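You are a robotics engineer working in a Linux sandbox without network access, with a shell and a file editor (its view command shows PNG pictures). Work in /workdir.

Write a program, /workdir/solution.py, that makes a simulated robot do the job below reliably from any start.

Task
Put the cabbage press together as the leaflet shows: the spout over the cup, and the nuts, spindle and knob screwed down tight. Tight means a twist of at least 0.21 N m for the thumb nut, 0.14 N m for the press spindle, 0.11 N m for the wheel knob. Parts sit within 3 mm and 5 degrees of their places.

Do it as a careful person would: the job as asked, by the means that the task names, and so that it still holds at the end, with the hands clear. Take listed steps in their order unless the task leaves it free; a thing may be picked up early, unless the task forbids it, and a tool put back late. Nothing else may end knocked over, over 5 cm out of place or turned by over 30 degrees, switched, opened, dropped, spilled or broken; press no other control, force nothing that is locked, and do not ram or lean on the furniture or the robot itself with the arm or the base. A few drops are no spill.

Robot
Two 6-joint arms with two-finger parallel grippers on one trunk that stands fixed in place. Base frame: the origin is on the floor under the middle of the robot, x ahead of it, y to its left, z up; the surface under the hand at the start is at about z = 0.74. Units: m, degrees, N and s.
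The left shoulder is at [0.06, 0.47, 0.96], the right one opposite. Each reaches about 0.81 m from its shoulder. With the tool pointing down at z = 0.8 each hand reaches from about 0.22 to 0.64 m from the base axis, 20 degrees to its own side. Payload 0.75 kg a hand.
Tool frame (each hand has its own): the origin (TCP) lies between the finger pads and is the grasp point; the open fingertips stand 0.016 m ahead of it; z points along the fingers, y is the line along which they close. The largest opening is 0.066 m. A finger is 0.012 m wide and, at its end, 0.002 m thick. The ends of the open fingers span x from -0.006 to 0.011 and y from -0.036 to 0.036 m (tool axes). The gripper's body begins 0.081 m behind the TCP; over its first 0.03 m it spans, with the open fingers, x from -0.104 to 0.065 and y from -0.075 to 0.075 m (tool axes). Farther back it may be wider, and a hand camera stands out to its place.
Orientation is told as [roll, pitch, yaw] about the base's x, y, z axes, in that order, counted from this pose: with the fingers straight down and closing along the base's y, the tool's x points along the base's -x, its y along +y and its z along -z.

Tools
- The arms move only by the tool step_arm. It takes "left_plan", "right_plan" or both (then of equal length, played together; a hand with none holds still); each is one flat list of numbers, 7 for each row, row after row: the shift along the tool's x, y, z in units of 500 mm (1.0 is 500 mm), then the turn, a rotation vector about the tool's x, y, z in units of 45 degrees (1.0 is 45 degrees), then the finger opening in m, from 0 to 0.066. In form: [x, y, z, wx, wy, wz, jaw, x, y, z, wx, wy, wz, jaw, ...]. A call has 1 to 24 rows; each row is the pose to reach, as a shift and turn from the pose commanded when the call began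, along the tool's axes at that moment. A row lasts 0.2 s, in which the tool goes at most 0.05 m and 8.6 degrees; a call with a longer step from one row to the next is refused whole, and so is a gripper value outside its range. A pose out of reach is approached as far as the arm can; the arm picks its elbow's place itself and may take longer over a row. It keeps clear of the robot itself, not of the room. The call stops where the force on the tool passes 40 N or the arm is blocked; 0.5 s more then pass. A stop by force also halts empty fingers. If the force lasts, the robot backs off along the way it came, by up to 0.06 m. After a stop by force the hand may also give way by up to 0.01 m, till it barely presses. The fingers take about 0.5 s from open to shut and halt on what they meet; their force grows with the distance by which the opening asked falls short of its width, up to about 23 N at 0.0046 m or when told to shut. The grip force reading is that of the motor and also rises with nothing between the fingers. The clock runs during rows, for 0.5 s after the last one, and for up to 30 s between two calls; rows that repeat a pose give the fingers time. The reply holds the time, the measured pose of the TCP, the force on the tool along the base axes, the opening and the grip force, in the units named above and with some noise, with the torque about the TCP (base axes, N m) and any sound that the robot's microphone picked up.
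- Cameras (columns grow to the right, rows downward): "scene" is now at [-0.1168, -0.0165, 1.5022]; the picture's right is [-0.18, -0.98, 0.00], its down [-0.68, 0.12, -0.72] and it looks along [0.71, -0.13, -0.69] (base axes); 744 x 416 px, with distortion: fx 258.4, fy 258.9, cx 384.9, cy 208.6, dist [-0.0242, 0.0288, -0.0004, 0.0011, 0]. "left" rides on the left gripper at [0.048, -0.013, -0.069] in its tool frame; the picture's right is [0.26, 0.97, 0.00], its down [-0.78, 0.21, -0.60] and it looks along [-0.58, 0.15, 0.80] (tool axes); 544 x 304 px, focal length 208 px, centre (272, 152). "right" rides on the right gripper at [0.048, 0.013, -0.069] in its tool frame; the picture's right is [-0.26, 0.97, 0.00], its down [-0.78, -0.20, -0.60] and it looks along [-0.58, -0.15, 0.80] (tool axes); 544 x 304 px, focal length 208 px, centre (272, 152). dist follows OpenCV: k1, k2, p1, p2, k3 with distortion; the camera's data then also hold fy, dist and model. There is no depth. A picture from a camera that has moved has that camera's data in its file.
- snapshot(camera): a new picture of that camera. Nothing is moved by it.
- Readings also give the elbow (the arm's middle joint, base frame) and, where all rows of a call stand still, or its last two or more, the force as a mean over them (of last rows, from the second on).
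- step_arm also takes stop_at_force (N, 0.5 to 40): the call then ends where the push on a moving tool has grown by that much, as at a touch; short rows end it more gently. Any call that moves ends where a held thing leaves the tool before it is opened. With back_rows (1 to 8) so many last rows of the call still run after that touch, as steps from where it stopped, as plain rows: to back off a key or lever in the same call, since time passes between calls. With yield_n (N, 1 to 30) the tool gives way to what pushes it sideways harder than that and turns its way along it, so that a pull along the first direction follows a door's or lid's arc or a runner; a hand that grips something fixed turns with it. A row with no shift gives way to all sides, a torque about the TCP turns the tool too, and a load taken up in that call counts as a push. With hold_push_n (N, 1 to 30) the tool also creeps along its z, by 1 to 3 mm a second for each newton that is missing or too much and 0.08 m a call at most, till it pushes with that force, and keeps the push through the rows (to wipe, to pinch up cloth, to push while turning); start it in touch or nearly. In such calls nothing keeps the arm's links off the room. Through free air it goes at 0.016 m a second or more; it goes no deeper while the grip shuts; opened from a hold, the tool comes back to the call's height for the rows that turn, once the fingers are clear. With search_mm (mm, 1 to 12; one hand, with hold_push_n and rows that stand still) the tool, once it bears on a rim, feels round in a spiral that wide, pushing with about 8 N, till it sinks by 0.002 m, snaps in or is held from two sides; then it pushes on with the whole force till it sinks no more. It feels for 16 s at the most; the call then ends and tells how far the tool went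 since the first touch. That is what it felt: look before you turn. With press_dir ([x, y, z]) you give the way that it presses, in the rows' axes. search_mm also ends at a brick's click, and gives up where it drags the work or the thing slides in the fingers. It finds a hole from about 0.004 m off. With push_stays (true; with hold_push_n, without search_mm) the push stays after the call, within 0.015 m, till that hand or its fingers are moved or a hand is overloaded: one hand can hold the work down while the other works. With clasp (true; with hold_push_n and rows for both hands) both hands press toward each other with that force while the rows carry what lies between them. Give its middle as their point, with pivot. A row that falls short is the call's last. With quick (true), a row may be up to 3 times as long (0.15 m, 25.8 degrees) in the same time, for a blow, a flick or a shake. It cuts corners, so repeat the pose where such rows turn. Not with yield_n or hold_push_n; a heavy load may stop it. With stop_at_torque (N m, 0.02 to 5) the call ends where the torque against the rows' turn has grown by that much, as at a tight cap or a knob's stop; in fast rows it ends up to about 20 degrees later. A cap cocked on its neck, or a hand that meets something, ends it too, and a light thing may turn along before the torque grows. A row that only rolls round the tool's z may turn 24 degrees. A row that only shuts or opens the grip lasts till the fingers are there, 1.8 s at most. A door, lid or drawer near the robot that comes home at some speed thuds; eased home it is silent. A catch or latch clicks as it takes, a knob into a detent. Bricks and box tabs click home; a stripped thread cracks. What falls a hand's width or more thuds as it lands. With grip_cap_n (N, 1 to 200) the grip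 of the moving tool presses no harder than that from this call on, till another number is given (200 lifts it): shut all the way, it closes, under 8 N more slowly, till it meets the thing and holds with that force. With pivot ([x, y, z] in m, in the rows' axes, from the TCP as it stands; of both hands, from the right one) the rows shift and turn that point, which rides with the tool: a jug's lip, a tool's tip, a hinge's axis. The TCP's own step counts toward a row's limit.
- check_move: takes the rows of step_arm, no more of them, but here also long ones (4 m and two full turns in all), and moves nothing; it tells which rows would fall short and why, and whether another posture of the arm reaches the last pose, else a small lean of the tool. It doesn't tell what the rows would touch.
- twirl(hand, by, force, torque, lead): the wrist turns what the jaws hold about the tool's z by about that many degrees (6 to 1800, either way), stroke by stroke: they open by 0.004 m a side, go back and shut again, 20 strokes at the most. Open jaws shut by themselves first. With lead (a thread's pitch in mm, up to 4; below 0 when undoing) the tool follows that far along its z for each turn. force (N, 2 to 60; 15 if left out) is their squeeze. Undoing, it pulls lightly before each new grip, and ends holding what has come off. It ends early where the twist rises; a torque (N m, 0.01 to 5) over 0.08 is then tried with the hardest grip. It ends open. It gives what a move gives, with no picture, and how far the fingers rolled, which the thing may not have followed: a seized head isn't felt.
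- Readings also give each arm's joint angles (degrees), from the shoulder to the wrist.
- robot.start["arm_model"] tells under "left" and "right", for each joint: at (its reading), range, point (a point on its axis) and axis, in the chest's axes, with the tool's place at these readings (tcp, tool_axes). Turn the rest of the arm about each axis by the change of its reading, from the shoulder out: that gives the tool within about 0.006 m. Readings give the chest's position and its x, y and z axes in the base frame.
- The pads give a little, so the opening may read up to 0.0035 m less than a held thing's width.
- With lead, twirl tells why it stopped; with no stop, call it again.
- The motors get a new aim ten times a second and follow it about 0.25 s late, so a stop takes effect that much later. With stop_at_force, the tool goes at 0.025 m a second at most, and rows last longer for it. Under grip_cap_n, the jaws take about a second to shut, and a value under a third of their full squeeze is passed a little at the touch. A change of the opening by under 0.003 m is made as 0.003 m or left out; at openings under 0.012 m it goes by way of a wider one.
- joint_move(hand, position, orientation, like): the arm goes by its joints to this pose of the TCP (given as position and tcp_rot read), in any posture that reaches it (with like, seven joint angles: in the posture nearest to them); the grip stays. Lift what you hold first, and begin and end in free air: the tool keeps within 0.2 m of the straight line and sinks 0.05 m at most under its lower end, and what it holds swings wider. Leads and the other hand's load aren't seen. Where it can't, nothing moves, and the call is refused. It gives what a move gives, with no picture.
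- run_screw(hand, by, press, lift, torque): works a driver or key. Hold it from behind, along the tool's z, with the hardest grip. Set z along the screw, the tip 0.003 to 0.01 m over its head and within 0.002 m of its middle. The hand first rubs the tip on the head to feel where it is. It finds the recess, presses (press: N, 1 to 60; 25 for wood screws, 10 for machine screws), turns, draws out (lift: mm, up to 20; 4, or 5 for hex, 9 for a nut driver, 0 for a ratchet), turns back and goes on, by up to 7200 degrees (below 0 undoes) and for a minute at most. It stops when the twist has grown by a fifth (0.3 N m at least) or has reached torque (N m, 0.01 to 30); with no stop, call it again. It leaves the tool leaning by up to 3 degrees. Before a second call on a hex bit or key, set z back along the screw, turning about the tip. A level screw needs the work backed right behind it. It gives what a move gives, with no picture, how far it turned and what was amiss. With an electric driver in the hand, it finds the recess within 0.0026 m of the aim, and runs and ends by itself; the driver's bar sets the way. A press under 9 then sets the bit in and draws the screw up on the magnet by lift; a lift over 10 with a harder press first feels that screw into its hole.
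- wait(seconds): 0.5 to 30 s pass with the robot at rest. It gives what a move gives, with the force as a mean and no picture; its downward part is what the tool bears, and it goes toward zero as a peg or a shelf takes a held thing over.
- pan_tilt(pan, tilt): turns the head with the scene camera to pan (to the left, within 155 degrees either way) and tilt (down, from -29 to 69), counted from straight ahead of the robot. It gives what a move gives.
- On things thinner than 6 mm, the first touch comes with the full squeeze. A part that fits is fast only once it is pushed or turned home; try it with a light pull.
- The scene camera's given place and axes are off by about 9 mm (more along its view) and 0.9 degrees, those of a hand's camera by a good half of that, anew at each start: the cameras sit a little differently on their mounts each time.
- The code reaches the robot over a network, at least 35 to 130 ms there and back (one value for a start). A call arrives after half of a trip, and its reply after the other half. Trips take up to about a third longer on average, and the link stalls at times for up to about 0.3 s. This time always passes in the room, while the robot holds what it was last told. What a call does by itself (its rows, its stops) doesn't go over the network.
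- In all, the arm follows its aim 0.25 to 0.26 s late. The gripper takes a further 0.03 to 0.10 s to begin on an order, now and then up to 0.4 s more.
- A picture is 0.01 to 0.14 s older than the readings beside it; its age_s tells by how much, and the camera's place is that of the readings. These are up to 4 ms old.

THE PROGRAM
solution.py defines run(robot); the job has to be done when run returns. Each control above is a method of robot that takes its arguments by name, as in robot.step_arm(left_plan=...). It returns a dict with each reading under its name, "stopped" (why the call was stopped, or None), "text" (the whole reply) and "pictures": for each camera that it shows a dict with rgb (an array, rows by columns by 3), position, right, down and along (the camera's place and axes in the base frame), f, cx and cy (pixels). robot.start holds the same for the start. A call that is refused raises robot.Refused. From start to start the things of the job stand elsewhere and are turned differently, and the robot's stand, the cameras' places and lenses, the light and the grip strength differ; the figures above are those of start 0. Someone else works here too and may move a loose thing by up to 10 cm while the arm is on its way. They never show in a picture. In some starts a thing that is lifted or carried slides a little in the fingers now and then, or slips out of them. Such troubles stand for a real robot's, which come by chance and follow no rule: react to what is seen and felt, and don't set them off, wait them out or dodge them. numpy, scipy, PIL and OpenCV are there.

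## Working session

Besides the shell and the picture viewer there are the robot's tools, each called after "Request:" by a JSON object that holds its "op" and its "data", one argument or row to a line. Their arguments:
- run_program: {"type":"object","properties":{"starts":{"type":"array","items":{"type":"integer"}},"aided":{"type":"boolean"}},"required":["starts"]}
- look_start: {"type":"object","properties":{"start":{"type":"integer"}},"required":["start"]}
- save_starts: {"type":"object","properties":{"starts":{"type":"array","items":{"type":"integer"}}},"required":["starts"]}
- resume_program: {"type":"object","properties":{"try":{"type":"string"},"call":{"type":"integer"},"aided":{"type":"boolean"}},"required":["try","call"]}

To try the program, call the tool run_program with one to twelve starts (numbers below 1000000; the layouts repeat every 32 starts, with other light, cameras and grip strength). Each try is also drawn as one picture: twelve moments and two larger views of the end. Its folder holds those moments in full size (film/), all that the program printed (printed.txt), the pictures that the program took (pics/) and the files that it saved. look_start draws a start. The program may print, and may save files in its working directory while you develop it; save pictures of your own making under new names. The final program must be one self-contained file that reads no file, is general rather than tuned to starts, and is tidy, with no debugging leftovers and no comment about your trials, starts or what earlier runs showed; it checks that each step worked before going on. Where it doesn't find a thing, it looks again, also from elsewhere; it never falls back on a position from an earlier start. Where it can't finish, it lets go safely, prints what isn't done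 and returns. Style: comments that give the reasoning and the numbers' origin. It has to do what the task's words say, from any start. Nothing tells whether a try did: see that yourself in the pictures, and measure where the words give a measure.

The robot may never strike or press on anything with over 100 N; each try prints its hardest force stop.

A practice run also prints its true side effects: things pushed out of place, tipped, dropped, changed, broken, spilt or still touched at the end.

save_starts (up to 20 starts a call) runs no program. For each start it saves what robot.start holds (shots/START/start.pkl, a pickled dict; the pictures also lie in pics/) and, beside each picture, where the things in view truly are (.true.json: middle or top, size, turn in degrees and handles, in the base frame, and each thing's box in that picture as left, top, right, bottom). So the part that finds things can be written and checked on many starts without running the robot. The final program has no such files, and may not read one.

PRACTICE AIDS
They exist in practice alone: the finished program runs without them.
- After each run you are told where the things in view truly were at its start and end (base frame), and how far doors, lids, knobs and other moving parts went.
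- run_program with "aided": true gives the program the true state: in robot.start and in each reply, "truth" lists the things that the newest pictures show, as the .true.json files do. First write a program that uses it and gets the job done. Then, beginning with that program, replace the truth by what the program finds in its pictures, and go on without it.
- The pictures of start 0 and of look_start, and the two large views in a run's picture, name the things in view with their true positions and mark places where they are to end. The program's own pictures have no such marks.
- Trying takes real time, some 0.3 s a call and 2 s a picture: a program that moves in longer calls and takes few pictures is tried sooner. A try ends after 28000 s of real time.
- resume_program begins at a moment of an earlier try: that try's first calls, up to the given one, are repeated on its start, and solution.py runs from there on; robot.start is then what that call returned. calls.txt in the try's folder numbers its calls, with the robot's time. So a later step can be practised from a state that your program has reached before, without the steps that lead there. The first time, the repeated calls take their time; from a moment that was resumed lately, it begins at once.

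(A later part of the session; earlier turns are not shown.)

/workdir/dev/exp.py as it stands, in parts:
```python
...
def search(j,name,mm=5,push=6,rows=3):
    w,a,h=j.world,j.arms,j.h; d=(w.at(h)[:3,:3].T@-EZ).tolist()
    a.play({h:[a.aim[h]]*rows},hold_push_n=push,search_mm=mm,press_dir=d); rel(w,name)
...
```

```bash
cd /workdir; sed -n '1642,1720p' runs/057_start183/log.txt | grep -v "fit \|picture\|TRUTH thumb nut \[0.317" | cut -c1-200; echo; grep -h "^right_gripper_force\|left_gripper_force" /dev/null; for k in 172 173 174 175 177 178 181 182 183; do echo "== $k grip $(grep -o 'w=2[789]\.[0-9]/[0-9.]*' runs/057_start$k/log.txt | cut -d/ -f2 | sort -n | awk '{a[NR]=$1} END{print a[int(NR/2)]}')"; grep -E "ROLL|^====|TROUBLE" runs/057_start$k/log.txt | awk '/^====/{if(s)print name": "s; s=""; name=$3" "$4" "$5; next} /TROUBLE/{s=s" [T]"; next} {if($7>0.065||$7<-0.1||n>0){s=s" "$7; n=($7>0.065)}}' | cut -c1-330; done
```

```text
        TRUTH thumb nut [0.403, 0.126, 0.898] yaw 122.0 tilt 0 [0.891, 0.906] 
   settle left [-1.3 -0.2 -0.9] 1.0 [-0.1 -0.1 -0.2 -0.  -0.1] [1.6 1.  1.  1.7 1.3]
      #453 t=739.2  L n=1 p=[401.2 129.  912.7] F=[1.6, -3.5, 0.4] w=27.9/21.7   
      #454 t=740.2  L n=2 p=[401.1 128.8 912.7] F=[1.5, -2.8, -0.2] w=27.9/22.1   
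   ROLL 20 at -139 M 0.24 0.12 
      #455 t=741.0  L n=1 p=[401.  128.7 912.7] F=[5.2, -7.8, 1.5] w=27.9/21.4   
   ROLL 8 at -131 M 0.3 0.18 
      #456 t=741.7  L n=1 p=[400.2 127.5 912.7] F=[0.8, -4.4, 0.8] w=28.3/22.0   
   ROLL 8 at -123 M 0.27 0.15 
      #457 t=742.5  L n=1 p=[398.8 125.8 912.9] F=[1.0, -4.5, 0.0] w=27.0/21.8   
   ROLL 8 at -115 M 0.2 0.08 
      #458 t=743.3  L n=1 p=[397.5 124.3 912.9] F=[-0.1, -5.8, -0.1] w=26.9/21.8   
   ROLL 8 at -107 M 0.33 0.21 
      #459 t=744.0  L n=1 p=[395.  123.1 912.9] F=[2.5, -8.7, 1.8] w=24.3/21.5   
   ROLL 8 at -98 M 0.03 -0.09 
      #460 t=745.0  L n=1 p=[403.  129.9 912.9] F=[4.1, -5.8, -0.7] w=46.1/0.1   
      #461 t=746.5  L n=4 p=[399.5 124.3 913.7] F=[-3.2, 4.6, -1.1] w=46.1/0.1   
   LEFT nut left 0.0
        TRUTH thumb nut [0.404, 0.126, 0.898] yaw 93.0 tilt 0 [0.891, 0.906] 
   settle left [ 1.5  5.3 -1.5] 1.1 [-0.1 -0.1 -0.2 -0.  -0.1] [1.6 1.  1.  1.7 1.3]
      #463 t=747.6  L n=1 p=[403.3 127.6 913.4] F=[9.2, -10.0, -0.6] w=46.1/0.2   
   settle left [-2.1  2.1 -1.5] 0.5 [-0.  -0.3  0.2 -0.2 -0.2] [1.7 1.1 1.3 1.4 1.6]
      #464 t=748.3  L n=1 p=[401.6 129.9 912.9] F=[-3.2, 1.9, 2.1] w=46.1/0.1   
   settle left [-0.5 -0.2 -1. ] 0.5 [-0.  -0.2  0.2 -0.2 -0.1] [1.7 1.1 1.3 1.4 1.8]
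      #465 t=749.3  L n=1 p=[401.  129.7 912.6] F=[-3.4, 2.8, 2.5] w=28.3/22.0   
      #466 t=750.4  L n=2 p=[400.7 129.  912.2] F=[-4.9, 2.8, 2.7] w=27.3/22.2   
   ROLL 20 at -138 M 0.32 0.2 
      #467 t=751.2  L n=1 p=[400.7 128.5 912.1] F=[-0.5, -1.0, 5.1] w=27.4/21.5   
   ROLL 8 at -131 M 0.36 0.24 
      #468 t=752.0  L n=1 p=[400.2 127.  912.1] F=[-3.1, 0.3, 2.3] w=27.9/22.4   
   ROLL 8 at -123 M 0.38 0.26 
      #469 t=752.7  L n=1 p=[399.2 125.9 912.2] F=[1.2, -2.3, 4.4] w=27.0/21.6   
   ROLL 7 at -116 M 0.17 0.05 
      #470 t=753.7  L n=1 p=[399.3 126.5 911.7] F=[1.3, -0.6, 2.2] w=46.1/0.1   
      #471 t=754.9  L n=3 p=[400.  130.6 912.1] F=[1.2, -2.5, -2.4] w=46.1/0.0   
   LEFT nut left -0.1
        TRUTH thumb nut [0.404, 0.126, 0.898] yaw 90.0 tilt 0 [0.891, 0.906] 
   settle left [ 1.1 -1.1 -0. ] 0.6 [-0.  -0.2  0.2 -0.2 -0.1] [1.7 1.1 1.3 1.4 1.8]
      #473 t=755.9  L n=1 p=[401.4 128.6 912.2] F=[6.4, -6.5, 0.5] w=46.1/0.2   
   settle left [-0.2  1.1 -0.2] 0.8 [-0.  -0.2  0.2 -0.1 -0. ] [1.7 1.1 1.3 1.6 1.5]
      #474 t=756.9  L n=1 p=[401.6 128.5 912.1] F=[3.1, -3.5, 0.8] w=28.1/22.1   
      #475 t=757.9  L n=2 p=[400.9 123.8 912.7] F=[1.8, -4.7, -0.6] w=26.9/21.9   
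   ROLL 20 at -138 M 0.34 0.22 
      #476 t=758.7  L n=1 p=[399.2 121.6 912.4] F=[3.6, -7.3, -0.7] w=24.4/22.7   
   ROLL 8 at -129 M 0.0 -0.12 
      #477 t=759.6  L n=1 p=[401.3 126.1 912.4] F=[4.7, -4.4, 1.0] w=46.3/0.1   
      #478 t=760.8  L n=3 p=[402.  130.9 912.2] F=[-7.5, 5.8, -0.7] w=46.3/0.0   
   LEFT nut left -0.1
        TRUTH thumb nut [0.404, 0.126, 0.898] yaw 90.0 tilt 0 [0.891, 0.906] 
   settle left [-0.9 -1.2 -0.2] 0.5 [-0.  -0.2  0.2 -0.1 -0. ] [1.7 1.1 1.3 1.6 1.5]
      #480 t=762.1  L n=1 p=[400.7 130.4 911.9] F=[-6.4, 5.6, 0.4] w=28.3/22.2   
      #481 t=763.0  L n=2 p=[400.4 127.6 912. ] F=[-8.6, 5.7, 0.3] w=27.3/21.7   
   ROLL 20 at -139 M 0.21 0.09 
      #482 t=763.8  L n=1 p=[400.5 127.7 912. ] F=[-4.8, 0.8, 1.5] w=27.3/22.2   
   ROLL 8 at -131 M 0.37 0.25 
      #483 t=764.6  L n=1 p=[400.2 126.5 911.9] F=[-7.2, 3.2, 0.1] w=27.7/22.1   
   ROLL 7 at -124 M 0.35 0.23 
      #484 t=765.4  L n=1 p=[398.6 124.8 911.9] F=[-5.0, 0.6, 1.7] w=26.5/22.1   
   ROLL 8 at -115 M 0.16 0.04 
      #485 t=766.4  L n=1 p=[403.5 129.6 911.9] F=[-5.0, 4.2, -0.1] w=46.4/0.0   
      #486 t=767.5  L n=3 p=[397.7 130.5 912.6] F=[6.8, -5.1, -0.5] w=46.4/0.0   
      #487 t=768.9  L n=4 p=[397.3 130.8 954.5] F=[-0.1, 0.2, -5.0] w=46.4/0.0   
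TROUBLE the nut left did not get tight

== 172 grip 33.0
None after call:  [T]
right'] nut left:  0.12 0.32 0.42
nut right after:  -0.01 0.11 0.22 0.29 0.21 0.02
spindle after call:  0.22 0.2 0.55
knob after call:  -0.02 -0.34 0.14 0.2 0.17 0.18 0.13 0.3
None after call:  [T]
== 173 grip 32.8
right'] nut left:  0.13 0.19 0.33 0.32 0.4
nut right after:  -0.05 0.13 0.2 0.32 0.43
spindle after call:  -0.03 0.09 0.19 0.16 0.2 0.47
knob after call:  -0.03 -0.4 0.21 0.04
== 174 grip 32.9
None after call:  [T]
None after call:  [T]
right'] nut left:  0.13 0.32 0.33 0.44
nut right after:  -0.06 0.36 0.47
None after call:  [T]
spindle after call:  -0.05 0.18 0.23 0.23 0.25 0.39
None after call:  [T]
None after call:  [T]
knob after call:  -0.04 -0.29 0.19 0.21 0.26
== 175 grip 32.9
right'] None after:  [T]
right'] nut left:  0.07 0.01 0.08 0.06 0.08 0.13 0.28 0.31 0.4
nut right after:  0.0 0.28 0.47
spindle after call:  -0.01 0.08 0.06 0.18 0.25 0.24 0.35
knob after call:  -0.06 0.07 0.15 0.17 0.2 0.21 0.21 0.37
== 177 grip 32.0
None after call:  [T]
right'] nut left:  0.15 0.25 0.34 0.07 0.18 0.03 -0.15 [T]
right'] nut left:  0.19 -0.15 -0.18 [T]
right'] nut left:  0.38 0.33 0.32 -0.06
right'] None after:  [T]
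right'] None after:  [T]
right'] None after:  [T]
right'] None after:  [T]
right'] None after:  [T]
right'] None after:  [T]
== 178 grip 26.9
None after call:  [T]
None after call:  [T]
right'] None after:  [T]
right'] nut left:  0.07 0.02 0.14 0.23 0.36 0.19 0.36 0.36 0.34 0.34 0.28 0.02
nut right after:  0.08 0.2 0.24 0.22 0.31 0.25 0.02
None after call:  [T]
None after call:  [T]
None after call:  [T]
spindle after call:  0.21 0.25 0.27 0.37
knob after call:  -0.04 0.17 0.21 0.21 0.25
None after call:  [T]
None after call:  [T]
None after call:  [T]
None after call:  [T]
== 181 grip 28.0
right'] nut left:  0.09 0.17 0.31 0.26 0.04
nut right after:  0.11 -0.08 0.07 0.15 0.24 0.35 0.35 0.33 0.06
None after call:  [T]
None after call:  [T]
None after call:  [T]
None after call:  [T]
spindle after call:  0.22 0.21 0.32
knob after call:  -0.03 -0.42 0.46
== 182 grip 32.9
right'] nut left:  0.08 0.06 0.3 0.36 0.4
nut right after:  -0.03 0.13 0.13 0.25 0.07 0.16 -0.23 0.36 0.52
None after call:  [T]
None after call:  [T]
spindle after call:  -0.08 0.18 0.24 0.29
knob after call:  -0.05 0.2 0.21 0.25
== 183 grip 21.9
None after call:  [T]
right'] nut left:  0.07 -0.02 0.07 0.05 0.08 0.01 0.12 0.18 0.15 0.08 0.21 -0.09 0.2 0.24 0.26 0.05 0.22 -0.12 0.09 0.25 0.23 0.04 [T]
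right'] nut left:  0.11 -0.01 0.11 0.2 0.18 0.19 -0.03 -0.25 [T]
right'] nut left:  0.1 0.08 -0.13 -0.23 -0.15 [T]
right'] nut left:  -0.2 -0.13 [T]
right'] nut left:  -0.14 -0.25 [T]
```

```bash
cd /workdir; cat > dev/turn.py <<'E'
"""turn.py RUNS: total turn of each screw (truth) against the twist read"""
import sys,re,glob,numpy as np
for run in sys.argv[1:]:
  for f in sorted(glob.glob(f'/workdir/runs/{run}_*/log.txt')):
    L=open(f).read().split('\n'); cur=None; segs={}
    last={}
    for i,l in enumerate(L):
        m=re.match(r'\s+LEFT (.*) (-?[\d.]+)$',l)
        if m: cur=m[1]; segs.setdefault(cur,dict(yaw=[],tw=[],M=[],g=[],i=i,base=[]))
        if 'ACTION' in l: cur=None
        m=re.match(r'\s+ROLL .* M (\S+) (\S+)',l)
        if m and cur: segs[cur]['tw'].append(float(m[2])); segs[cur]['M'].append(float(m[1])); segs[cur]['end']=i
        m=re.search(r'w=2\d\.\d/(\d\d\.\d)',l)
        if m and cur: segs[cur]['g'].append(float(m[1]))
    for n,s in segs.items():
        if 'end' not in s: continue
        word={'nut':'thumb nut','spi':'press spindle','kno':'wheel knob'}[n[:3]]
        def truths(a,b):
            out=[]
            for l in L[a:b]:
                m=re.match(r'\s+TRUTH '+word+r' \[(.*?)\] yaw (\S+)',l)
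                if m:
                    c=np.array(eval(m[1]))
                    if c[2]>.85: out.append((c,float(m[2])))
            return out
        T=truths(s['i'],s['i']+4)
        if not T: continue
        c0,y0=max(T,key=lambda t:t[0][2])
        ends=[t for t in truths(s['end'],len(L))]
        import json
        # yaw relative to the beam at the end
        fin=None
        for k in range(len(L)-1,s['end'],-1):
            if 'TRUTH cross beam' in L[k]: fin=k; break
        txt=''
        if fin:
            yb=float(re.search(r'yaw (\S+)',L[fin])[1]); T=truths(fin-12,fin+12)
            b0=[float(re.search(r'yaw (\S+)',l)[1]) for l in L[:s['i']] if 'TRUTH cross beam' in l][-1]
            if T:
                t=(max if n=='nut left' else min)(T,key=lambda t:t[0][1]); txt=f'turn {((y0-b0)-(t[1]-yb))%360:.0f} rel_end {(t[1]-yb)%180:.0f} beamturn {yb-b0:.0f}'
        print(f[14:26],n,f"grip {np.median(s['g']):.0f} maxtw {max(s['tw']):.2f} maxM {max(s['M']):.2f} y0 {y0}",txt)
E
python3 dev/turn.py 057 | sort -k2,2 -s | cut -c1-130; grep -n "nut\|knob\|spindle" src/d_shapes.py | head
```

```text
057_start172 knob grip 33 maxtw 0.30 maxM 0.43 y0 51.0 turn 0 rel_end 141 beamturn 2
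057_start173 knob grip 33 maxtw 0.21 maxM 0.34 y0 -3.0 turn 0 rel_end 87 beamturn 6
057_start174 knob grip 33 maxtw 0.26 maxM 0.38 y0 -21.0 turn 356 rel_end 73 beamturn 5
057_start175 knob grip 33 maxtw 0.37 maxM 0.49 y0 51.0 turn 359 rel_end 142 beamturn 1
057_start178 knob grip 27 maxtw 0.25 maxM 0.37 y0 -3.0 turn 359 rel_end 89 beamturn 6
057_start181 knob grip 28 maxtw 0.46 maxM 0.58 y0 -146.0 turn 27 rel_end 97 beamturn 4
057_start182 knob grip 33 maxtw 0.25 maxM 0.35 y0 165.0 turn 1 rel_end 74 beamturn -1
057_start172 nut left grip 33 maxtw 0.42 maxM 0.54 y0 128.0 turn 38 rel_end 0 beamturn 2
057_start172 nut right grip 33 maxtw 0.29 maxM 0.42 y0 -118.0 turn 21 rel_end 131 beamturn 2
057_start173 nut left grip 32 maxtw 0.40 maxM 0.51 y0 53.0 turn 22 rel_end 121 beamturn 6
057_start173 nut right grip 33 maxtw 0.43 maxM 0.53 y0 -93.0 turn 21 rel_end 156 beamturn 6
057_start174 nut left grip 33 maxtw 0.44 maxM 0.56 y0 14.0 turn 40 rel_end 64 beamturn 5
057_start174 nut right grip 33 maxtw 0.47 maxM 0.59 y0 115.0 turn 24 rel_end 1 beamturn 5
057_start175 nut left grip 33 maxtw 0.40 maxM 0.53 y0 45.0 turn 22 rel_end 113 beamturn 1
057_start175 nut right grip 33 maxtw 0.47 maxM 0.61 y0 49.0 turn 25 rel_end 114 beamturn 1
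057_start177 nut left grip 32 maxtw 0.38 maxM 0.52 y0 -128.0 turn 39 rel_end 102 beamturn -4
057_start178 nut left grip 27 maxtw 0.36 maxM 0.52 y0 -63.0 turn 24 rel_end 4 beamturn 6
057_start178 nut right grip 27 maxtw 0.31 maxM 0.44 y0 160.0 turn 39 rel_end 32 beamturn 6
057_start181 nut left grip 28 maxtw 0.31 maxM 0.44 y0 73.0 turn 32 rel_end 131 beamturn 4
057_start181 nut right grip 28 maxtw 0.35 maxM 0.45 y0 -120.0 turn 21 rel_end 129 beamturn 4
057_start182 nut left grip 33 maxtw 0.40 maxM 0.52 y0 -20.0 turn 37 rel_end 33 beamturn -1
057_start182 nut right grip 33 maxtw 0.52 maxM 0.65 y0 75.0 turn 44 rel_end 121 beamturn -1
057_start183 nut left grip 22 maxtw 0.26 maxM 0.38 y0 160.0 turn 77 rel_end 174 beamturn 0
057_start172 spindle grip 33 maxtw 0.55 maxM 0.70 y0 165.0 turn 2 rel_end 73 beamturn 2
057_start173 spindle grip 33 maxtw 0.47 maxM 0.59 y0 -170.0 turn 18 rel_end 82 beamturn 6
057_start174 spindle grip 33 maxtw 0.39 maxM 0.51 y0 79.0 turn 14 rel_end 155 beamturn 5
057_start175 spindle grip 33 maxtw 0.35 maxM 0.48 y0 -138.0 turn 357 rel_end 135 beamturn 1
057_start178 spindle grip 27 maxtw 0.37 maxM 0.51 y0 -17.0 turn 0 rel_end 74 beamturn 6
057_start181 spindle grip 28 maxtw 0.32 maxM 0.46 y0 126.0 turn 2 rel_end 34 beamturn 4
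057_start182 spindle grip 33 maxtw 0.29 maxM 0.40 y0 -165.0 turn 356 rel_end 109 beamturn -1
25:    nut=[Round('brass', 14.6, 4.9, 15, 'tbsi', bore=4.5), Round('brass', 9, 0, 4.9, '')],
26:    spindle=[Round('steel', 6.6, 0.5, 40, 'bs'), Round('brass', 13.6, 40, 55), Round('steel', 3.4, 55, 81.5, 'ts')],
29:    knob=[Round('black', 12.6, 0.5, 17.9), Round('black', 12.6, 17.9, 23, 'ts', top=7.9)],
```

```bash
cd /workdir; sed -n '1640,1690p' runs/057_start177/log.txt | grep -v "fit \|picture\|TRUTH thumb nut \[0.3" | cut -c1-170 | tail -32; echo ...; sed -n '1735,1762p' runs/057_start177/log.txt | grep -v "fit \|picture\|TRUTH thumb nut \[0.3" | cut -c1-170
```

```text
      #470 t=743.9  L n=1 p=[460.   74.8 910. ] F=[-5.8, 4.5, 3.6] w=26.9/31.6   
   ROLL 20 at 122 M 0.15 0.01 
      #471 t=744.6  L n=1 p=[459.9  74.1 910.2] F=[4.2, -4.5, 6.9] w=26.9/31.9   
   ROLL 20 at 142 M 0.29 0.15 
      #472 t=745.4  L n=1 p=[460.3  73.9 910.1] F=[2.3, -2.8, 5.7] w=26.9/32.5   
   ROLL 8 at 150 M 0.39 0.25 
      #473 t=746.2  L n=1 p=[460.6  73.7 909.6] F=[9.0, -9.8, 8.6] w=27.1/31.4   
   ROLL 7 at 157 M 0.48 0.34 
      #474 t=747.2  L n=1 p=[459.   74.7 906.5] F=[5.4, -6.0, 4.7] w=45.8/0.0   
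      #475 t=750.8  L n=15 p=[456.5  71.4 908.5] F=[7.3, -5.3, 2.8] w=46.1/0.2   
   LEFT nut left -0.0
        TRUTH thumb nut [0.453, 0.075, 0.898] yaw -160.0 tilt 0 [0.891, 0.906] 
   settle left [1.1 2.6 4.1] 1.2 [-0.  -0.1 -0.  -0.   0. ] [1.3 1.3 0.6 1.4 0.7]
      #477 t=751.9  L n=1 p=[458.   74.1 915.2] F=[10.1, -10.5, -0.7] w=46.1/0.1   
   settle left [-0.5  0.  -3. ] 1.0 [-0.   0.1 -0.  -0.   0.2] [1.3 1.2 0.6 1.4 0.8]
      #478 t=752.7  L n=1 p=[458.5  74.2 912. ] F=[1.1, -1.1, 3.4] w=46.1/0.0   
   settle left [-1.  -0.1  0.2] 1.0 [-0.   0.1 -0.  -0.   0.3] [1.3 1.2 0.6 1.4 1. ]
      #479 t=754.2  L n=1 p=[458.   73.7 911. ] F=[-9.2, 8.4, 1.5] w=28.1/32.2   
      #480 t=755.7  L n=2 p=[457.3  72.8 910.5] F=[-0.2, -1.7, 5.7] w=26.9/31.8   
   ROLL 20 at -137 M 0.21 0.07 
      #481 t=756.7  L n=1 p=[456.7  70.8 910.4] F=[-3.2, 1.4, 4.0] w=27.4/32.1   
   ROLL 20 at -118 M 0.32 0.18 
      #482 t=757.5  L n=1 p=[454.9  69.2 910.3] F=[-6.8, 3.6, 1.7] w=26.4/29.3   
   ROLL 8 at -109 M 0.17 0.03 
      #483 t=759.5  L n=1 p=[442.5  60.8 908.4] F=[-8.6, 7.7, -2.4] w=0.0/25.2  STOP stopped in row 1 (left hand): the held thing left the tool; the commanded pose is now
   ROLL 20 at -89 M -0.01 -0.15 stopped in row 1 (left hand): the held thing left the tool; 
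TROUBLE turning the nut left: stopped in row 1 (left hand): the held thing left the tool; the commanded pose is now the measured one
        TRUTH juice cup [0.377, -0.01, 0.767] yaw -157.0 tilt 0 [0.754, 0.78] 
        TRUTH juice pan [0.444, -0.01, 0.795] yaw -88.0 tilt 0 [0.78, 0.81] 
        TRUTH slatted press basket [0.454, -0.009, 0.821] yaw -100.0 tilt 0 [0.79, 0.852] 
        TRUTH press plunger [0.455, -0.008, 0.827] yaw -84.0 tilt 0 [0.795, 0.86] 
        TRUTH column sleeve [0.452, 0.075, 0.814] yaw -36.0 tilt 0 [0.754, 0.875] 
...
travel right [ 0.29 -0.4   1.06] spare 20.0 rows 2
      #494 t=774.9  R n=1 p=[ 290.7 -400.1 1061. ] F=[2.9, 2.3, 2.2] w=46.8/0.0   
travel left [0.458 0.074 0.942] spare 2.5 rows 22
      #495 t=780.5  L n=24 p=[448.5  82.8 970.7] F=[-9.6, 8.7, -2.9] w=46.1/0.1   
      #496 t=784.8  L n=18 p=[455.8  74.5 941.9] F=[-9.3, 8.7, -0.5] w=46.1/0.1   
   LEFT nut left -0.2
        TRUTH thumb nut [0.453, 0.075, 0.898] yaw -165.0 tilt 0 [0.891, 0.906] 
   settle left [  1.9  -0.3 -29.2] 0.3 [ 0.  -0.2 -0.1 -0.   0.2] [1.1 1.2 0.9 1.4 1.3]
      #498 t=786.4  L n=3 p=[457.7  73.5 914.8] F=[13.4, -14.9, 0.5] w=46.1/0.0   
   settle left [-0.1  0.6 -2.6] 0.3 [ 0.1 -0.2  0.1 -0.   0.1] [1.1 1.2 1.  1.4 1.5]
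      #499 t=787.1  L n=1 p=[456.1  75.6 908.5] F=[-13.2, 12.5, -2.5] w=46.1/0.1   
   settle left [ 1.5 -1.6  3.6] 1.2 [ 0.1 -0.5  0.1 -0.  -0.4] [1.1 1.1 1.  1.4 1.2]
      #500 t=787.9  L n=1 p=[458.   74.  912.3] F=[0.9, -1.5, -3.9] w=46.1/0.2   
   settle left [-0.4  0.  -0.1] 0.2 [ 0.1 -0.5  0.1 -0.  -0.4] [1.1 1.1 1.  1.4 1.1]
      #501 t=788.9  L n=1 p=[458.1  73.1 914.1] F=[5.5, -6.1, 0.4] w=27.6/31.8   
      #502 t=789.9  L n=2 p=[457.9  68.6 914.4] F=[11.6, -14.5, -0.2] w=26.4/32.2   
   ROLL 20 at -139 M 0.33 0.19 
      #503 t=790.9  L n=1 p=[456.3  64.1 915.4] F=[11.9, -18.3, -0.7] w=21.6/27.0   
   ROLL 8 at -130 M -0.01 -0.15 
      #504 t=792.1  L n=1 p=[449.3  61.1 917.9] F=[-10.6, 10.0, -2.8] w=0.0/20.9  STOP stopped in row 1 (left hand): the held thing left the tool; the commanded pose is n
   ROLL 20 at -124 M -0.04 -0.18 stopped in row 1 (left hand): the held thing left the tool; 
TROUBLE turning the nut left: stopped in row 1 (left hand): the held thing left the tool; the commanded pose is now the measured one
        TRUTH juice cup [0.377, -0.01, 0.767] yaw -157.0 tilt 0 [0.754, 0.78] 
```

```bash
cd /workdir; sed -n '1880,2300p' runs/057_start177/log.txt | grep -E "ACTION|TROUBLE|AT |DOWN|SEATED|TRUTH thumb|in hand|fit nut right|STOP|w=2.*/[23]" | grep -v "0.456, -0.001\|0.455, -0.001" | cut -c1-170 | head -90
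```

```text
ACTION put nut right ('right', np.float64(0.1), array([ 0.455, -0.171,  0.898]), 'tilt', 0) t 858.0
        fit nut right: ok  q=0.85 n=86 sur=2 step=[ 0.1 -0.4  0.9 -0.1 -0.1 -0. ]
        fit nut right: ok  q=0.73 n=99 sur=1 step=[ 0.   0.3  0.4  0.  -0.  -0. ]
        fit nut right: ok  q=0.66 n=118 sur=0 step=[-0.2 -0.   0.3  0.1  0.  -0. ]
      #555 t=871.4  R n=1 p=[ 383.4 -243.3  760.5] F=[-5.3, -3.8, 1.8] w=28.1/31.7   
      #556 t=873.5  R n=4 p=[ 384.2 -243.4  800.1] F=[-1.3, -0.5, -0.5] w=0.0/23.0  STOP stopped in row 4 (right hand): the held thing left the tool; the commanded pose i
TROUBLE lifting the nut right: stopped in row 4 (right hand): the held thing left the tool; the commanded pose is now the measured one
        TRUTH thumb nut [0.378, -0.244, 0.747] yaw 13.0 tilt 0 [0.74, 0.755] 
        fit nut right: NO  q=0.34 n=48 sur=0 step=[-0.1  0.  -0.  -0.  -0.  -0. ]
        fit nut right: ok  q=0.46 n=47 sur=0 step=[-1.7  1.  -0.  -0.  -0.  -0. ]
ACTION put nut right ('right', np.float64(0.9), array([ 0.455, -0.172,  0.898]), 'tilt', 20) t 899.4
        fit nut right: NO  q=0.22 n=91 sur=0 step=[ 0.5 -0.2 -0.2 -0.  -0.  -0. ]
        fit nut right: ok  q=0.75 n=93 sur=3 step=[ 2.8 -2.4 -1.2 -0.3  0.  -0.2]
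        fit nut right: ok  q=0.68 n=105 sur=2 step=[-0.2  0.1 -0.6 -0.2 -0.   0.1]
        fit nut right: ok  q=0.68 n=118 sur=6 step=[ 0.1 -0.4 -0.8  0.   0.1 -0.1]
      #580 t=911.0  R n=1 p=[ 398.1 -209.7  759.6] F=[-3.7, -2.1, 6.6] w=26.9/32.3   
      #581 t=912.4  R n=4 p=[ 397.7 -209.6  796.4] F=[0.1, 0.3, -6.4] w=26.9/31.7   
        fit nut right: ok  q=0.62 n=102 sur=2 step=[-0.9  0.3  0.4 -1.6 -0.2  0.1]
   in hand [ 2.2  0.3  1.  -0.1  1.6  0.7]
      #583 t=915.9  R n=9 p=[ 453.3 -173.9  948.7] F=[-8.0, -5.6, -2.0] w=26.9/31.9   
        fit nut right: ok  q=0.63 n=100 sur=1 step=[ 0.   0.4 -0.4 -0.1  0.2  0. ]
        fit nut right: NO  q=0.47 n=38 sur=0 step=[ 0.   0.1 -0.1  0.   0.   0. ]
        fit nut right: ok  q=0.71 n=42 sur=1 step=[ 0.2  2.  -3.7 -1.   0.1 -0.1]
   AT nut right [-0.5  2.9 27.1] lean [0.6 1.5]
        TRUTH thumb nut [0.449, -0.167, 0.938] yaw -58.0 tilt 179 [0.93, 0.946] 
      #588 t=925.5  R n=1 p=[ 455.5 -178.3  940.6] F=[10.7, 6.7, -1.3] w=26.9/31.9   
      #589 t=926.4  R n=1 p=[ 454.  -175.7  942.8] F=[6.9, 2.4, -3.3] w=26.9/31.7   
        fit nut right: NO  q=0.46 n=90 sur=2 step=[ 0.2  0.5  0.7 -0.4  0.3 -0.1]
        fit nut right: ok  q=0.66 n=94 sur=1 step=[ 0.1 -0.8  2.8  1.8 -0.1  0.1]
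        fit nut right: ok  q=0.65 n=40 sur=2 step=[ 0.3  0.8 -0.4  0.3 -0.   0.3]
   AT nut right [-0.3  0.7 22.8] lean [ 0.1 -1.9]
        TRUTH thumb nut [0.449, -0.169, 0.932] yaw -58.0 tilt 177 [0.923, 0.94] 
      #592 t=929.1  R n=1 p=[ 455.9 -174.6  935.5] F=[-8.5, -5.9, -2.3] w=26.9/31.8   
      #593 t=929.9  R n=1 p=[ 454.5 -175.1  934.4] F=[-4.0, -1.8, -0.1] w=26.9/32.1   
      #594 t=931.2  R n=4 p=[ 454.8 -174.7  924.6] F=[0.2, -1.2, 6.4] w=26.9/31.9   
   DOWN nut right [0.1 0.5 4.4] wanted 5.0
        fit nut right: ok  q=0.65 n=96 sur=0 step=[ 0.  -0.2  0.2 -0.1 -0.2 -0.2]
        fit nut right: ok  q=0.71 n=38 sur=0 step=[ 0.1  0.1  0.   0.  -0.1 -0. ]
   AT nut right [0.1 0.3 4.6] lean [0.9 0.6]
        TRUTH thumb nut [0.45, -0.169, 0.913] yaw -58.0 tilt 179 [0.905, 0.921] 
      #597 t=934.0  R n=3 p=[ 455.1 -175.3  924.1] F=[-8.8, -6.8, 10.3] w=26.9/32.1   
   DOWN nut right [ 0.4 -0.1  4. ] wanted 0.0
      #598 t=937.2  R n=13 p=[ 455.1 -175.8  914.8] F=[1.2, 1.2, 2.3] w=26.9/31.7   
   DOWN nut right [-0.  -0.7 -5.2] wanted 0.0
        fit nut right: ok  q=0.66 n=97 sur=0 step=[-0.  -0.2  0.1 -0.1 -0.1 -0.1]
        fit nut right: ok  q=0.77 n=36 sur=1 step=[ 0.   0.4 -0.3  0.1 -0.1 -0.2]
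   AT nut right [ 0.2 -0.6 -5.6] lean [1.9 0.6]
        TRUTH thumb nut [0.45, -0.17, 0.903] yaw -58.0 tilt 178 [0.895, 0.912] 
      #601 t=939.4  R n=1 p=[ 454.9 -175.8  914.4] F=[-4.0, -2.5, -1.9] w=26.9/31.9   
        fit nut right: ok  q=0.80 n=81 sur=11 step=[-0.7 -1.2 -4.  -0.9 -0.2 -0.2]
        fit nut right: ok  q=0.85 n=45 sur=2 step=[ 0.1  0.6 -0.8  0.2 -0.1  0.2]
   SEATED? nut right [ -0.6  -0.7 -10.5] 0.6 0.0
        fit nut right: ok  q=0.82 n=57 sur=1 step=[-0.  -0.1 -0.2  0.  -0.1 -0. ]
   SEATED? nut right [ -0.6  -0.7 -10.5] 0.7 0.0
        fit nut right: ok  q=0.51 n=58 sur=2 step=[-0.2  0.3 -0.3 -0.1 -0.1 -0. ]
        TRUTH thumb nut [0.449, -0.17, 0.898] yaw -58.0 tilt 180 [0.891, 0.906] 
   SEATED? nut right [ -0.6  -0.6 -10.7] 0.7 0.0
TROUBLE the nut right does not sit right
        TRUTH thumb nut [0.449, -0.17, 0.898] yaw -58.0 tilt 180 [0.891, 0.906] 
        fit nut right: ok  q=0.39 n=21 sur=0 step=[ 0.  -0.  -0.1 -0.  -0.  -0. ]
ACTION put nut right ('right', np.float64(0.7), array([ 0.455, -0.172,  0.898]), 'tilt', 0) t 965.2
        fit nut right: ok  q=0.82 n=79 sur=0 step=[ 0.1  0.2 -0.  -0.1 -0.2 -0.2]
        fit nut right: ok  q=0.81 n=93 sur=1 step=[-0.2 -0.2 -0.3 -0.3 -0.1 -0.2]
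        fit nut right: ok  q=0.73 n=112 sur=3 step=[ 0.2  0.1  0.6 -0.2  0.1 -0.6]
TROUBLE the grip on the nut right is 32 mm wide
        TRUTH thumb nut [0.449, -0.17, 0.898] yaw -58.0 tilt 180 [0.891, 0.906] 
```

```bash
cd /workdir; cat src/m_search.py
```

```text
from k_screws import *

# ----------------------------------------------------------------------------
# Finding things. The scene camera sees the whole kit but only at 4 mm a pixel, so it gives leads;
# a part counts as found once the hands' cameras have seen it from near, and from two sides.
# ----------------------------------------------------------------------------

Lead = namedtuple('Lead', 'score name pose')
ON_BOARD = {'sleeve left': (-60, 0, 11.3), 'sleeve right': (-5, 0, 11.3), 'spindle': (55, 0, 1)}     # pegs and socket, in mm
# Large things first: what they cover is then ruled out for the small ones.
SEARCH_ORDER = ('board', 'basket', 'pan', 'beam', 'plunger', 'wheel', 'sleeve left', 'sleeve right',
                'cup', 'knob', 'spindle', 'nut left', 'nut right')
BRASS = ('spindle', 'nut left', 'nut right')         # from afar these look alike
CELL = 0.1                               # within a square this wide a part looks the same but for a shift
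SURE_FIT, FAIR_FIT = 0.62, 0.5           # a near view of a part mostly fits better than the first, a look-alike worse


def rests(kind):
    """The poses at the origin in which a part may lie, as far as they look different."""
    yaws = dict(base=range(-30, 31, 10), leaflet=range(-12, 13, 4), beam=range(0, 180, 10), board=range(0, 360, 10),
                spindle=range(0, 360, 20), sleeve=range(0, 180, 10)).get(kind, [0])
    rest = dict(spindle=pose((-0.047, 0, TABLE + 0.01), about(1, 85 * DEG)),
                sleeve=pose((-0.06, 0, TABLE + 0.01), ALONG_X)).get(kind, standing(0, 0))
    return [pose(axes=about(2, yaw * DEG)) @ rest for yaw in yaws]


def middle_of(name, T):
    return carry(T, MIDDLE[kind_of(name)])


def squares(low, high):
    return [(x, y, 0) for x in np.arange(low[0], high[0], CELL) + CELL / 2 for y in np.arange(low[1], high[1], CELL) + CELL / 2]


class Search:
    def __init__(self, arms, eyes):
        self.arms, self.eyes, self.world = arms, eyes, arms.world
        self.area = (0.25, -0.3), (0.75, 0.4)            # at first, all that both arms might reach
        self.seen_once, self.looks = {}, 0               # the line of sight to each part that only one picture has shown
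        self.right_way_round = 0                         # by how many edges the spindle fits better than end for end

    def scan(self, camera, picture, name, spots, width=CELL, poses=None):
        """Where the picture looks most like a part, within squares round some spots: leads, the best first."""
        world, kind, eye = self.world, kind_of(name), self.world.at(camera + ' camera')
        poses, leads = rests(kind) if poses is None else poses, []
        fingers = world.solids(camera) if camera in HANDS else ()
        for spot in spots:
            # Edges are blurred by as much as the steps between the trial poses move them.
            pixel = size(eye[:3, 3] - spot - TABLE * EZ) / picture.focal[0]
            blur = 2 ** int(np.clip(np.rint(np.log2((7 if BOUND[kind] > 0.08 and len(poses) > 1 else 3.5) * MM / pixel)), 0, 2))
            steps = np.arange(-width / 2, width / 2, pixel * (0.8 * blur + 0.4))
            shifts = np.stack(np.meshgrid(steps, steps, 0), -1).reshape(-1, 3)
            for T in (shifted(T, spot) for T in poses):
                edges = Edges(picture, eye, world.solids(name, T), fingers, 3 * blur)
                if len(edges) >= 8:
                    at = edges.at + np.einsum('eij,tj->tei', edges.motion(eye, T[:3, 3])[..., :3], shifts)
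                    colours = edges.colours(at) ** 0.7
                    likely = np.argsort(-colours)[:len(shifts) if len(poses) == 1 else 80]
                    scores = colours[likely] * edges.support(at[likely], blur) * min(1, len(edges) / 15)
                    leads += [Lead(scores[k], name, shifted(T, shifts[likely[k]])) for k in np.argsort(-scores)[:10]]
        distinct = []
        for lead in sorted(leads, key=lambda lead: -lead.score):
            if len(distinct) < 10 and all(np.abs(lead.pose - other.pose)[:3].max(0) @ (0, 0, 0.02, 1) > 0.02
                                          or lead.pose[:3, 0] @ other.pose[:3, 0] < 0 for other in distinct):
                distinct.append(lead)
        return [lead for lead in distinct if lead.score > 0.1 and self.vacant(lead.name, lead.pose)]

    def vacant(self, name, T):
        """Whether no other thing is known to fill the place of a part at that pose."""
        others = standing_parts(self.world, name, 'board' if name in ON_BOARD and lean_of(T) < 20 * DEG else None)
        skin = moved(T, SKIN[kind_of(name)] * [1, 1, 1, 0])
        return np.mean(Room(self.world, None, others, floor=False).gaps(skin[:, None]) < 1 * MM) < 0.16

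    def shown(self, camera, picture, name, T):
        """The share of a part at that pose that is in the picture and not hidden by other things."""
        eye, skin = self.world.at(camera + ' camera'), SKIN[kind_of(name)]
        points = carry(T, skin[::1 + len(skin) // 60, :3])
        depth = first_hits(self.world.scenery(camera + ' camera', name), eye[:3, 3], unit(points - eye[:3, 3]))[0]
        free = depth > np.linalg.norm(points - eye[:3, 3], axis=1) - 0.012
        return np.mean(free & picture.inside(picture.pixels(carry(inverse(eye), points))))

    def sight(self, camera, name):
        return middle_of(name, self.world.at(name)) - self.world.at(camera + ' camera')[:3, 3]

    def spun(self, camera, picture, name, T):
        """A round part's pose with the yaw at which its spout or spokes show best."""
        def support(T):
            solids, first = self.world.solids(name, T), DETAIL[name]
            edges = Edges(picture, self.world.at(camera + ' camera'), solids[first:], solids[:first], 2)
            return edges.support(edges.at, 1) * len(edges) / (len(edges) + 8) if len(edges) else 0
        return max((T @ pose(axes=about(2, yaw * DEG)) for yaw in np.arange(0, 360 if name == 'pan' else 120, 2)), key=support)

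    def check_ends(self, camera, picture):
        """A lying spindle's collar matches either way round, so all views of it together decide which end is which."""
        T, collar, fits = self.world.at('spindle'), pose(HOLDS['spindle'][0].height * MM * EZ), []
        for way in (T, T @ collar @ pose(axes=about(0, np.pi)) @ inverse(collar)):
            swing = passed_on(way @ collar, way)
            fits.append(Fit(self.world, camera + ' camera', picture, 'spindle', Guess(swing @ doubt(1, 5) @ swing.T, step_between(T, way))).run())
        self.right_way_round += (fits[0].quality - fits[1].quality) * min(fit.count for fit in fits)
        note('        ENDS', round(self.right_way_round, 1))  #dev
        if self.right_way_round < 0 and lean_of(T) > 20 * DEG:
            fits[1].absorb()
            self.right_way_round *= -1

    def prove(self, camera, picture, name, poses):
        """Fit a part from each of these poses; if the best fit is good, the part is taken to be there."""
        world, kind, trials = self.world, kind_of(name), []

        def fit_from(T):
            askew = name == 'spindle' and lean_of(T) > 20 * DEG          # it may rock, or lie on another part
            world.add(name, T, doubt(np.array([4, 4, 3 if askew else 0.3]), np.array([7, 7, 7] if askew else [0.2, 0.2, 4])))
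            return Fit(world, camera + ' camera', picture, name).run()

        for T in poses:
            fit = fit_from(T)
            if fit.count and kind in ('pan', 'wheel'):
                fit = fit_from(self.spun(camera, picture, name, fit.result()))
            if fit.count and fit.colours() > 0.12 and self.vacant(name, fit.result()):
                trials.append((min(fit.quality, 0.2 + fit.detail()), fit))
                note(f'        prove {name}: q={fit.quality:.2f} d={trials[-1][0]:.2f} c={fit.colours():.2f} n={fit.count}', middle_of(name, fit.result()), round(yaw_of(fit.result()) / DEG))  #dev
        worth, fit = max(trials, key=lambda trial: trial[0], default=(0, None))
        if worth < (SURE_FIT if camera in HANDS and self.looks < 20 else FAIR_FIT):
            return False
        fit_from(fit.expected)
        fit.absorb()
        world.lost.discard(name)
        if name == 'spindle':
            self.right_way_round = 0
            self.check_ends(camera, picture)
        if camera in HANDS:
            self.seen_once[name] = unit(self.sight(camera, name))
        return True

    def leads(self, camera, picture, name):
        """The best leads to a part in one picture. Sleeves are sought off the board only once that is found."""
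        eye, sleeve = inverse(self.world.at(camera + ' camera')), kind_of(name) == 'sleeve'
        spots = [spot for spot in squares(*self.area) if picture.inside(picture.pixels(carry(eye, spot + TABLE * EZ)), -15)]
        if sleeve and ('board' in self.world.lost or self.looks < 12):
            return []
        leads = self.scan(camera, picture, name, spots) + (self.scan(camera, picture, name, spots, poses=[standing(0, 0)]) if sleeve else [])
        leads = [lead for lead in leads if self.shown(camera, picture, name, lead.pose) > 0.25]
        return sorted(leads, key=lambda lead: -lead.score)[:3 if name in BRASS else 2]

    def follow(self, camera, picture, lead):
        """Search the picture closely round a lead."""
        upright = lean_of(lead.pose) < 20 * DEG and kind_of(lead.name) == 'sleeve'
        spot = middle_of(lead.name, lead.pose) if lead.name in ON_BOARD else lead.pose[:3, 3]
        for name in BRASS if lead.name in BRASS else [lead.name]:
            if name in self.world.lost:
                near = self.scan(camera, picture, name, [spot * [1, 1, 0]], 0.08 if name == 'beam' else 0.04, [standing(0, 0)] if upright else None)
                self.prove(camera, picture, name, [lead.pose for lead in near[:3]])

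    def board_leads(self):
        """The board's pegs and its socket, for the lost parts that belong there."""
        world = self.world
        return [Lead(1, name, world.at('board') @ pose(np.multiply(ON_BOARD[spot], MM)))
                for name in ON_BOARD if name in world.lost and 'board' not in world.lost
                for spot in ON_BOARD if kind_of(spot) == kind_of(name)]

    def visit(self, point, aside=0.0):
        """A near picture of a point, by the hand that gets there best: (hand, picture), or None.

        The first looks come from above or, for a second view, from that far aside; later ones from anywhere.
        """
        self.looks += 1
        for hand in sorted(HANDS, key=lambda hand: range_to(hand, point)):
            slant, heading = (35, heading_to(hand, point) + aside) if aside else (15, None)
            if self.looks > 16:
                slant, heading = self.world.random.uniform((10, -np.pi), (40, np.pi))
            if self.eyes.face(hand, point, 0.26, slant * DEG, heading):
                return hand, self.eyes.picture(hand)
        return None

    def confirm(self, camera, picture, wanted=None):
        """Fit the known parts. One that was seen only once is confirmed by a view from another side, or lost again."""
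        for name in standing_parts(self.world, 'leaflet'):
            quality, sight = self.eyes.fit(camera, picture, name), self.sight(camera, name)
            if name == 'spindle' and quality and self.world.parents[name] is None:
                self.check_ends(camera, picture)
            if name in self.seen_once and (name == wanted or unit(sight) @ self.seen_once[name] < np.cos(20 * DEG)):
                plain = size(sight) < 0.4 and self.shown(camera, picture, name, self.world.at(name)) > 0.7
                if plain and not quality:
                    note('   REFUTED', name)  #dev
                    self.world.lost.add(name)
                if name == wanted or plain and not 0 < (quality or 0) < FAIR_FIT:
                    del self.seen_once[name]

    def find(self, overview):
        """Find all lost parts: by the leads, and when those run out by looking over the table square by square."""
        world, (low, high) = self.world, self.area
        self.looks, self.seen_once, board_looks = 0, {}, 0
        leads = [lead for name in SEARCH_ORDER if name in world.lost for lead in self.leads('scene', overview, name)]
        rounds = [np.array((x, y, TABLE)) for _ in range(2) for x in np.linspace(low[0] + 0.08, high[0] - 0.08, 3)
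                  for y in np.linspace(low[1] + 0.08, high[1] - 0.08, 5)]
        while world.lost or self.seen_once:
            due = [lead for lead in leads if lead.name in world.lost and self.vacant(lead.name, lead.pose)]
            note('LEADS', [(lead.name, round(float(lead.score), 2), *lead.pose[:2, 3].round(2).tolist()) for lead in due], world.lost, list(self.seen_once))  #dev
            target = wanted = None
            if self.looks > 80 or not (due or rounds or self.seen_once):
                missing = ', the '.join(sorted(world.lost))
                world.lost.update(name for name in loose_parts(world) if name != 'leaflet')          # one may have been taken for another
                raise Trouble(f'not found: the {missing}')
            if self.board_leads() and board_looks < 2 and not due:
                board_looks += 1
                view = self.visit(world.at('board')[:3, 3] + 0.05 * EZ, (-1) ** board_looks * 50 * DEG)
            elif due:
                target = due[0]
                leads = [lead for lead in leads if lead is not target]
                view = self.visit(middle_of(target.name, target.pose))
            elif self.seen_once:
                wanted = next(iter(self.seen_once))
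                view = self.visit(middle_of(wanted, world.at(wanted)), (-1) ** self.looks * 50 * DEG)
            else:
                view = self.visit(rounds.pop(0))
            if view is None:
                self.seen_once.pop(wanted, None)
                continue
            self.confirm(*view, wanted)
            for lead in due:
                if lead.name in world.lost and self.vacant(lead.name, lead.pose) and (lead is target or self.shown(*view, lead.name, lead.pose) > 0.9):
                    self.follow(*view, lead)
            for lead in self.board_leads():
                if lead.name in world.lost and self.vacant(lead.name, lead.pose) and self.shown(*view, lead.name, lead.pose) > 0.6:
                    self.prove(*view, lead.name, [lead.pose])
            for name in SEARCH_ORDER:
                if name in world.lost and not any(lead.name == name for lead in due if lead is not target):
                    for lead in self.leads(*view, name):
                        if lead.score > 0.25 and name in world.lost:
                            self.follow(*view, lead)
                            if not target or size(middle_of(name, lead.pose) - middle_of(target.name, target.pose)) > 0.02:
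                                leads.append(lead)

    def overview(self):
        """The scene camera's picture, with both arms out of its way."""
        for hand in HANDS:
            self.arms.travel(hand, PARK[hand])
        return self.eyes.picture('scene')

    def spot_large(self, overview, name, low, high):
        """Find a thing that is large enough for the scene camera alone."""
        self.world.lost.add(name)
        return self.prove('scene', overview, name, [lead.pose for lead in self.scan('scene', overview, name, squares(low, high))[:3]])

    def find_fingers(self, hand):
        """A hand's own fingers tell how its camera is mounted.

        One picture can be matched in two ways, about 8 mm apart; pictures at several openings cannot.
        """
        fits = []
        for opening in (0.04, 0.015, WIDE):
            self.arms.grip(hand, opening)
            fits.append(Fit(self.world, hand + ' camera', self.eyes.picture(hand), hand))
        steps = {tuple(np.rint(step[:3] / (3 * MM))): step for step in (fit.run().step for fit in fits * 5)}
        best = max(steps.values(), key=lambda step: sum(fit.refine(step).quality for fit in fits))
        note('   FINGERS', hand, [((step[:3] / MM).round().tolist(), round(sum(fit.refine(step).quality for fit in fits), 2)) for step in steps.values()])  #dev
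        max((fit.refine(best) for fit in fits), key=lambda fit: fit.quality).absorb()

    def calibrate(self, hand):
        """Views of the base from all round tell an arm's joint offsets."""
        middle, seen = self.world.at('base')[:3, 3] + 0.05 * EZ, []
        for far, slant, aside in ((0.33, 35, 0), (0.27, 45, -45), (0.27, 45, 45), (0.22, 25, 0), (0.25, 60, 0)):
            if self.eyes.face(hand, middle, far, slant * DEG, heading_to(hand, middle) + aside * DEG):
                if not seen:
                    self.find_fingers(hand)
                seen.append('base' in self.eyes.look(hand, 'base', hand))
        if sum(seen) < 3:
            raise Trouble(f'the {hand} camera does not find the base')

    def front_edge(self, overview):
        """The x of the table's near edge, or of what hides it: the first line across that is an edge nearly all along."""
        base, eye = self.world.at('base')[:3, 3], inverse(self.world.at('scene camera'))
        xs, ys = np.arange(base[0] - 0.125, PLATFORM.high[0], -2 * MM), base[1] + np.linspace(-0.3, 0.3, 60)
        colours = overview.sample(overview.pixels(carry(eye, np.stack(np.meshgrid(xs, ys, TABLE, indexing='ij'), -1)[:, :, 0])))
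        steps = np.percentile(np.linalg.norm(colours[3:] - colours[:-3], axis=-1) / (colours[:-3].mean(-1) + 0.1), 30, axis=1)
        return xs[np.argmax(np.r_[steps, np.inf] > 0.2) + 2]

    def survey(self):
        """Find the whole kit; returns the x of the table's near edge."""
        world, arms = self.world, self.arms
        world.lost.update(SEARCH_ORDER)
        for hand in HANDS:
            arms.glide(hand, shifted(world.at(hand), max(PARK[hand][2, 3] - world.at(hand)[2, 3], 0.01) * EZ), 0.03, free=True)
        for pan, tilt in ((0, 50), (-10, 45), (10, 55)):
            arms.call('pan_tilt', pan=pan, tilt=tilt)
            overview = self.overview()
            world.add('scene camera', overview.told, doubt(9, 0.9))
            if self.spot_large(overview, 'base', *self.area):
                break
        else:
            raise Trouble('not found: the base')
        x, y = world.at('base')[:2, 3]
        if not self.spot_large(overview, 'leaflet', (x + 0.08, y - 0.2), (x + 0.3, y + 0.2)):
            world.forget('leaflet')
        for hand in HANDS:
            self.calibrate(hand)
        front = self.front_edge(overview)
        self.area = (front, y - 0.44), (min(x + 0.28, 0.78), y + 0.47)
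        self.find(overview)
        for kind in ('nut', 'sleeve'):
            if world.at(kind + ' left')[1, 3] < world.at(kind + ' right')[1, 3]:
                world.swap(kind + ' left', kind + ' right')
        note_survey(world, front)  #dev
        return front

    def update(self):
        """After a trouble: see where the press stands, and find what is no longer where it was."""
        world, overview = self.world, self.overview()
        x, y = world.at('base')[:2, 3]
        if not self.eyes.fit('scene', overview, 'base') and not self.spot_large(overview, 'base', (x - 0.15, y - 0.15), (x + 0.15, y + 0.15)):
            world.add('base', standing(x, y), doubt(np.array([10, 10, 0.3]), np.array([0.2, 0.2, 4])))
            world.lost.discard('base')
            raise Trouble('not found: the base')
        for name in loose_parts(world):
            if name != 'leaflet' and self.eyes.fit('scene', overview, name) == 0 and self.shown('scene', overview, name, world.at(name)) > 0.8:
                world.lost.add(name)
        self.find(overview)
```

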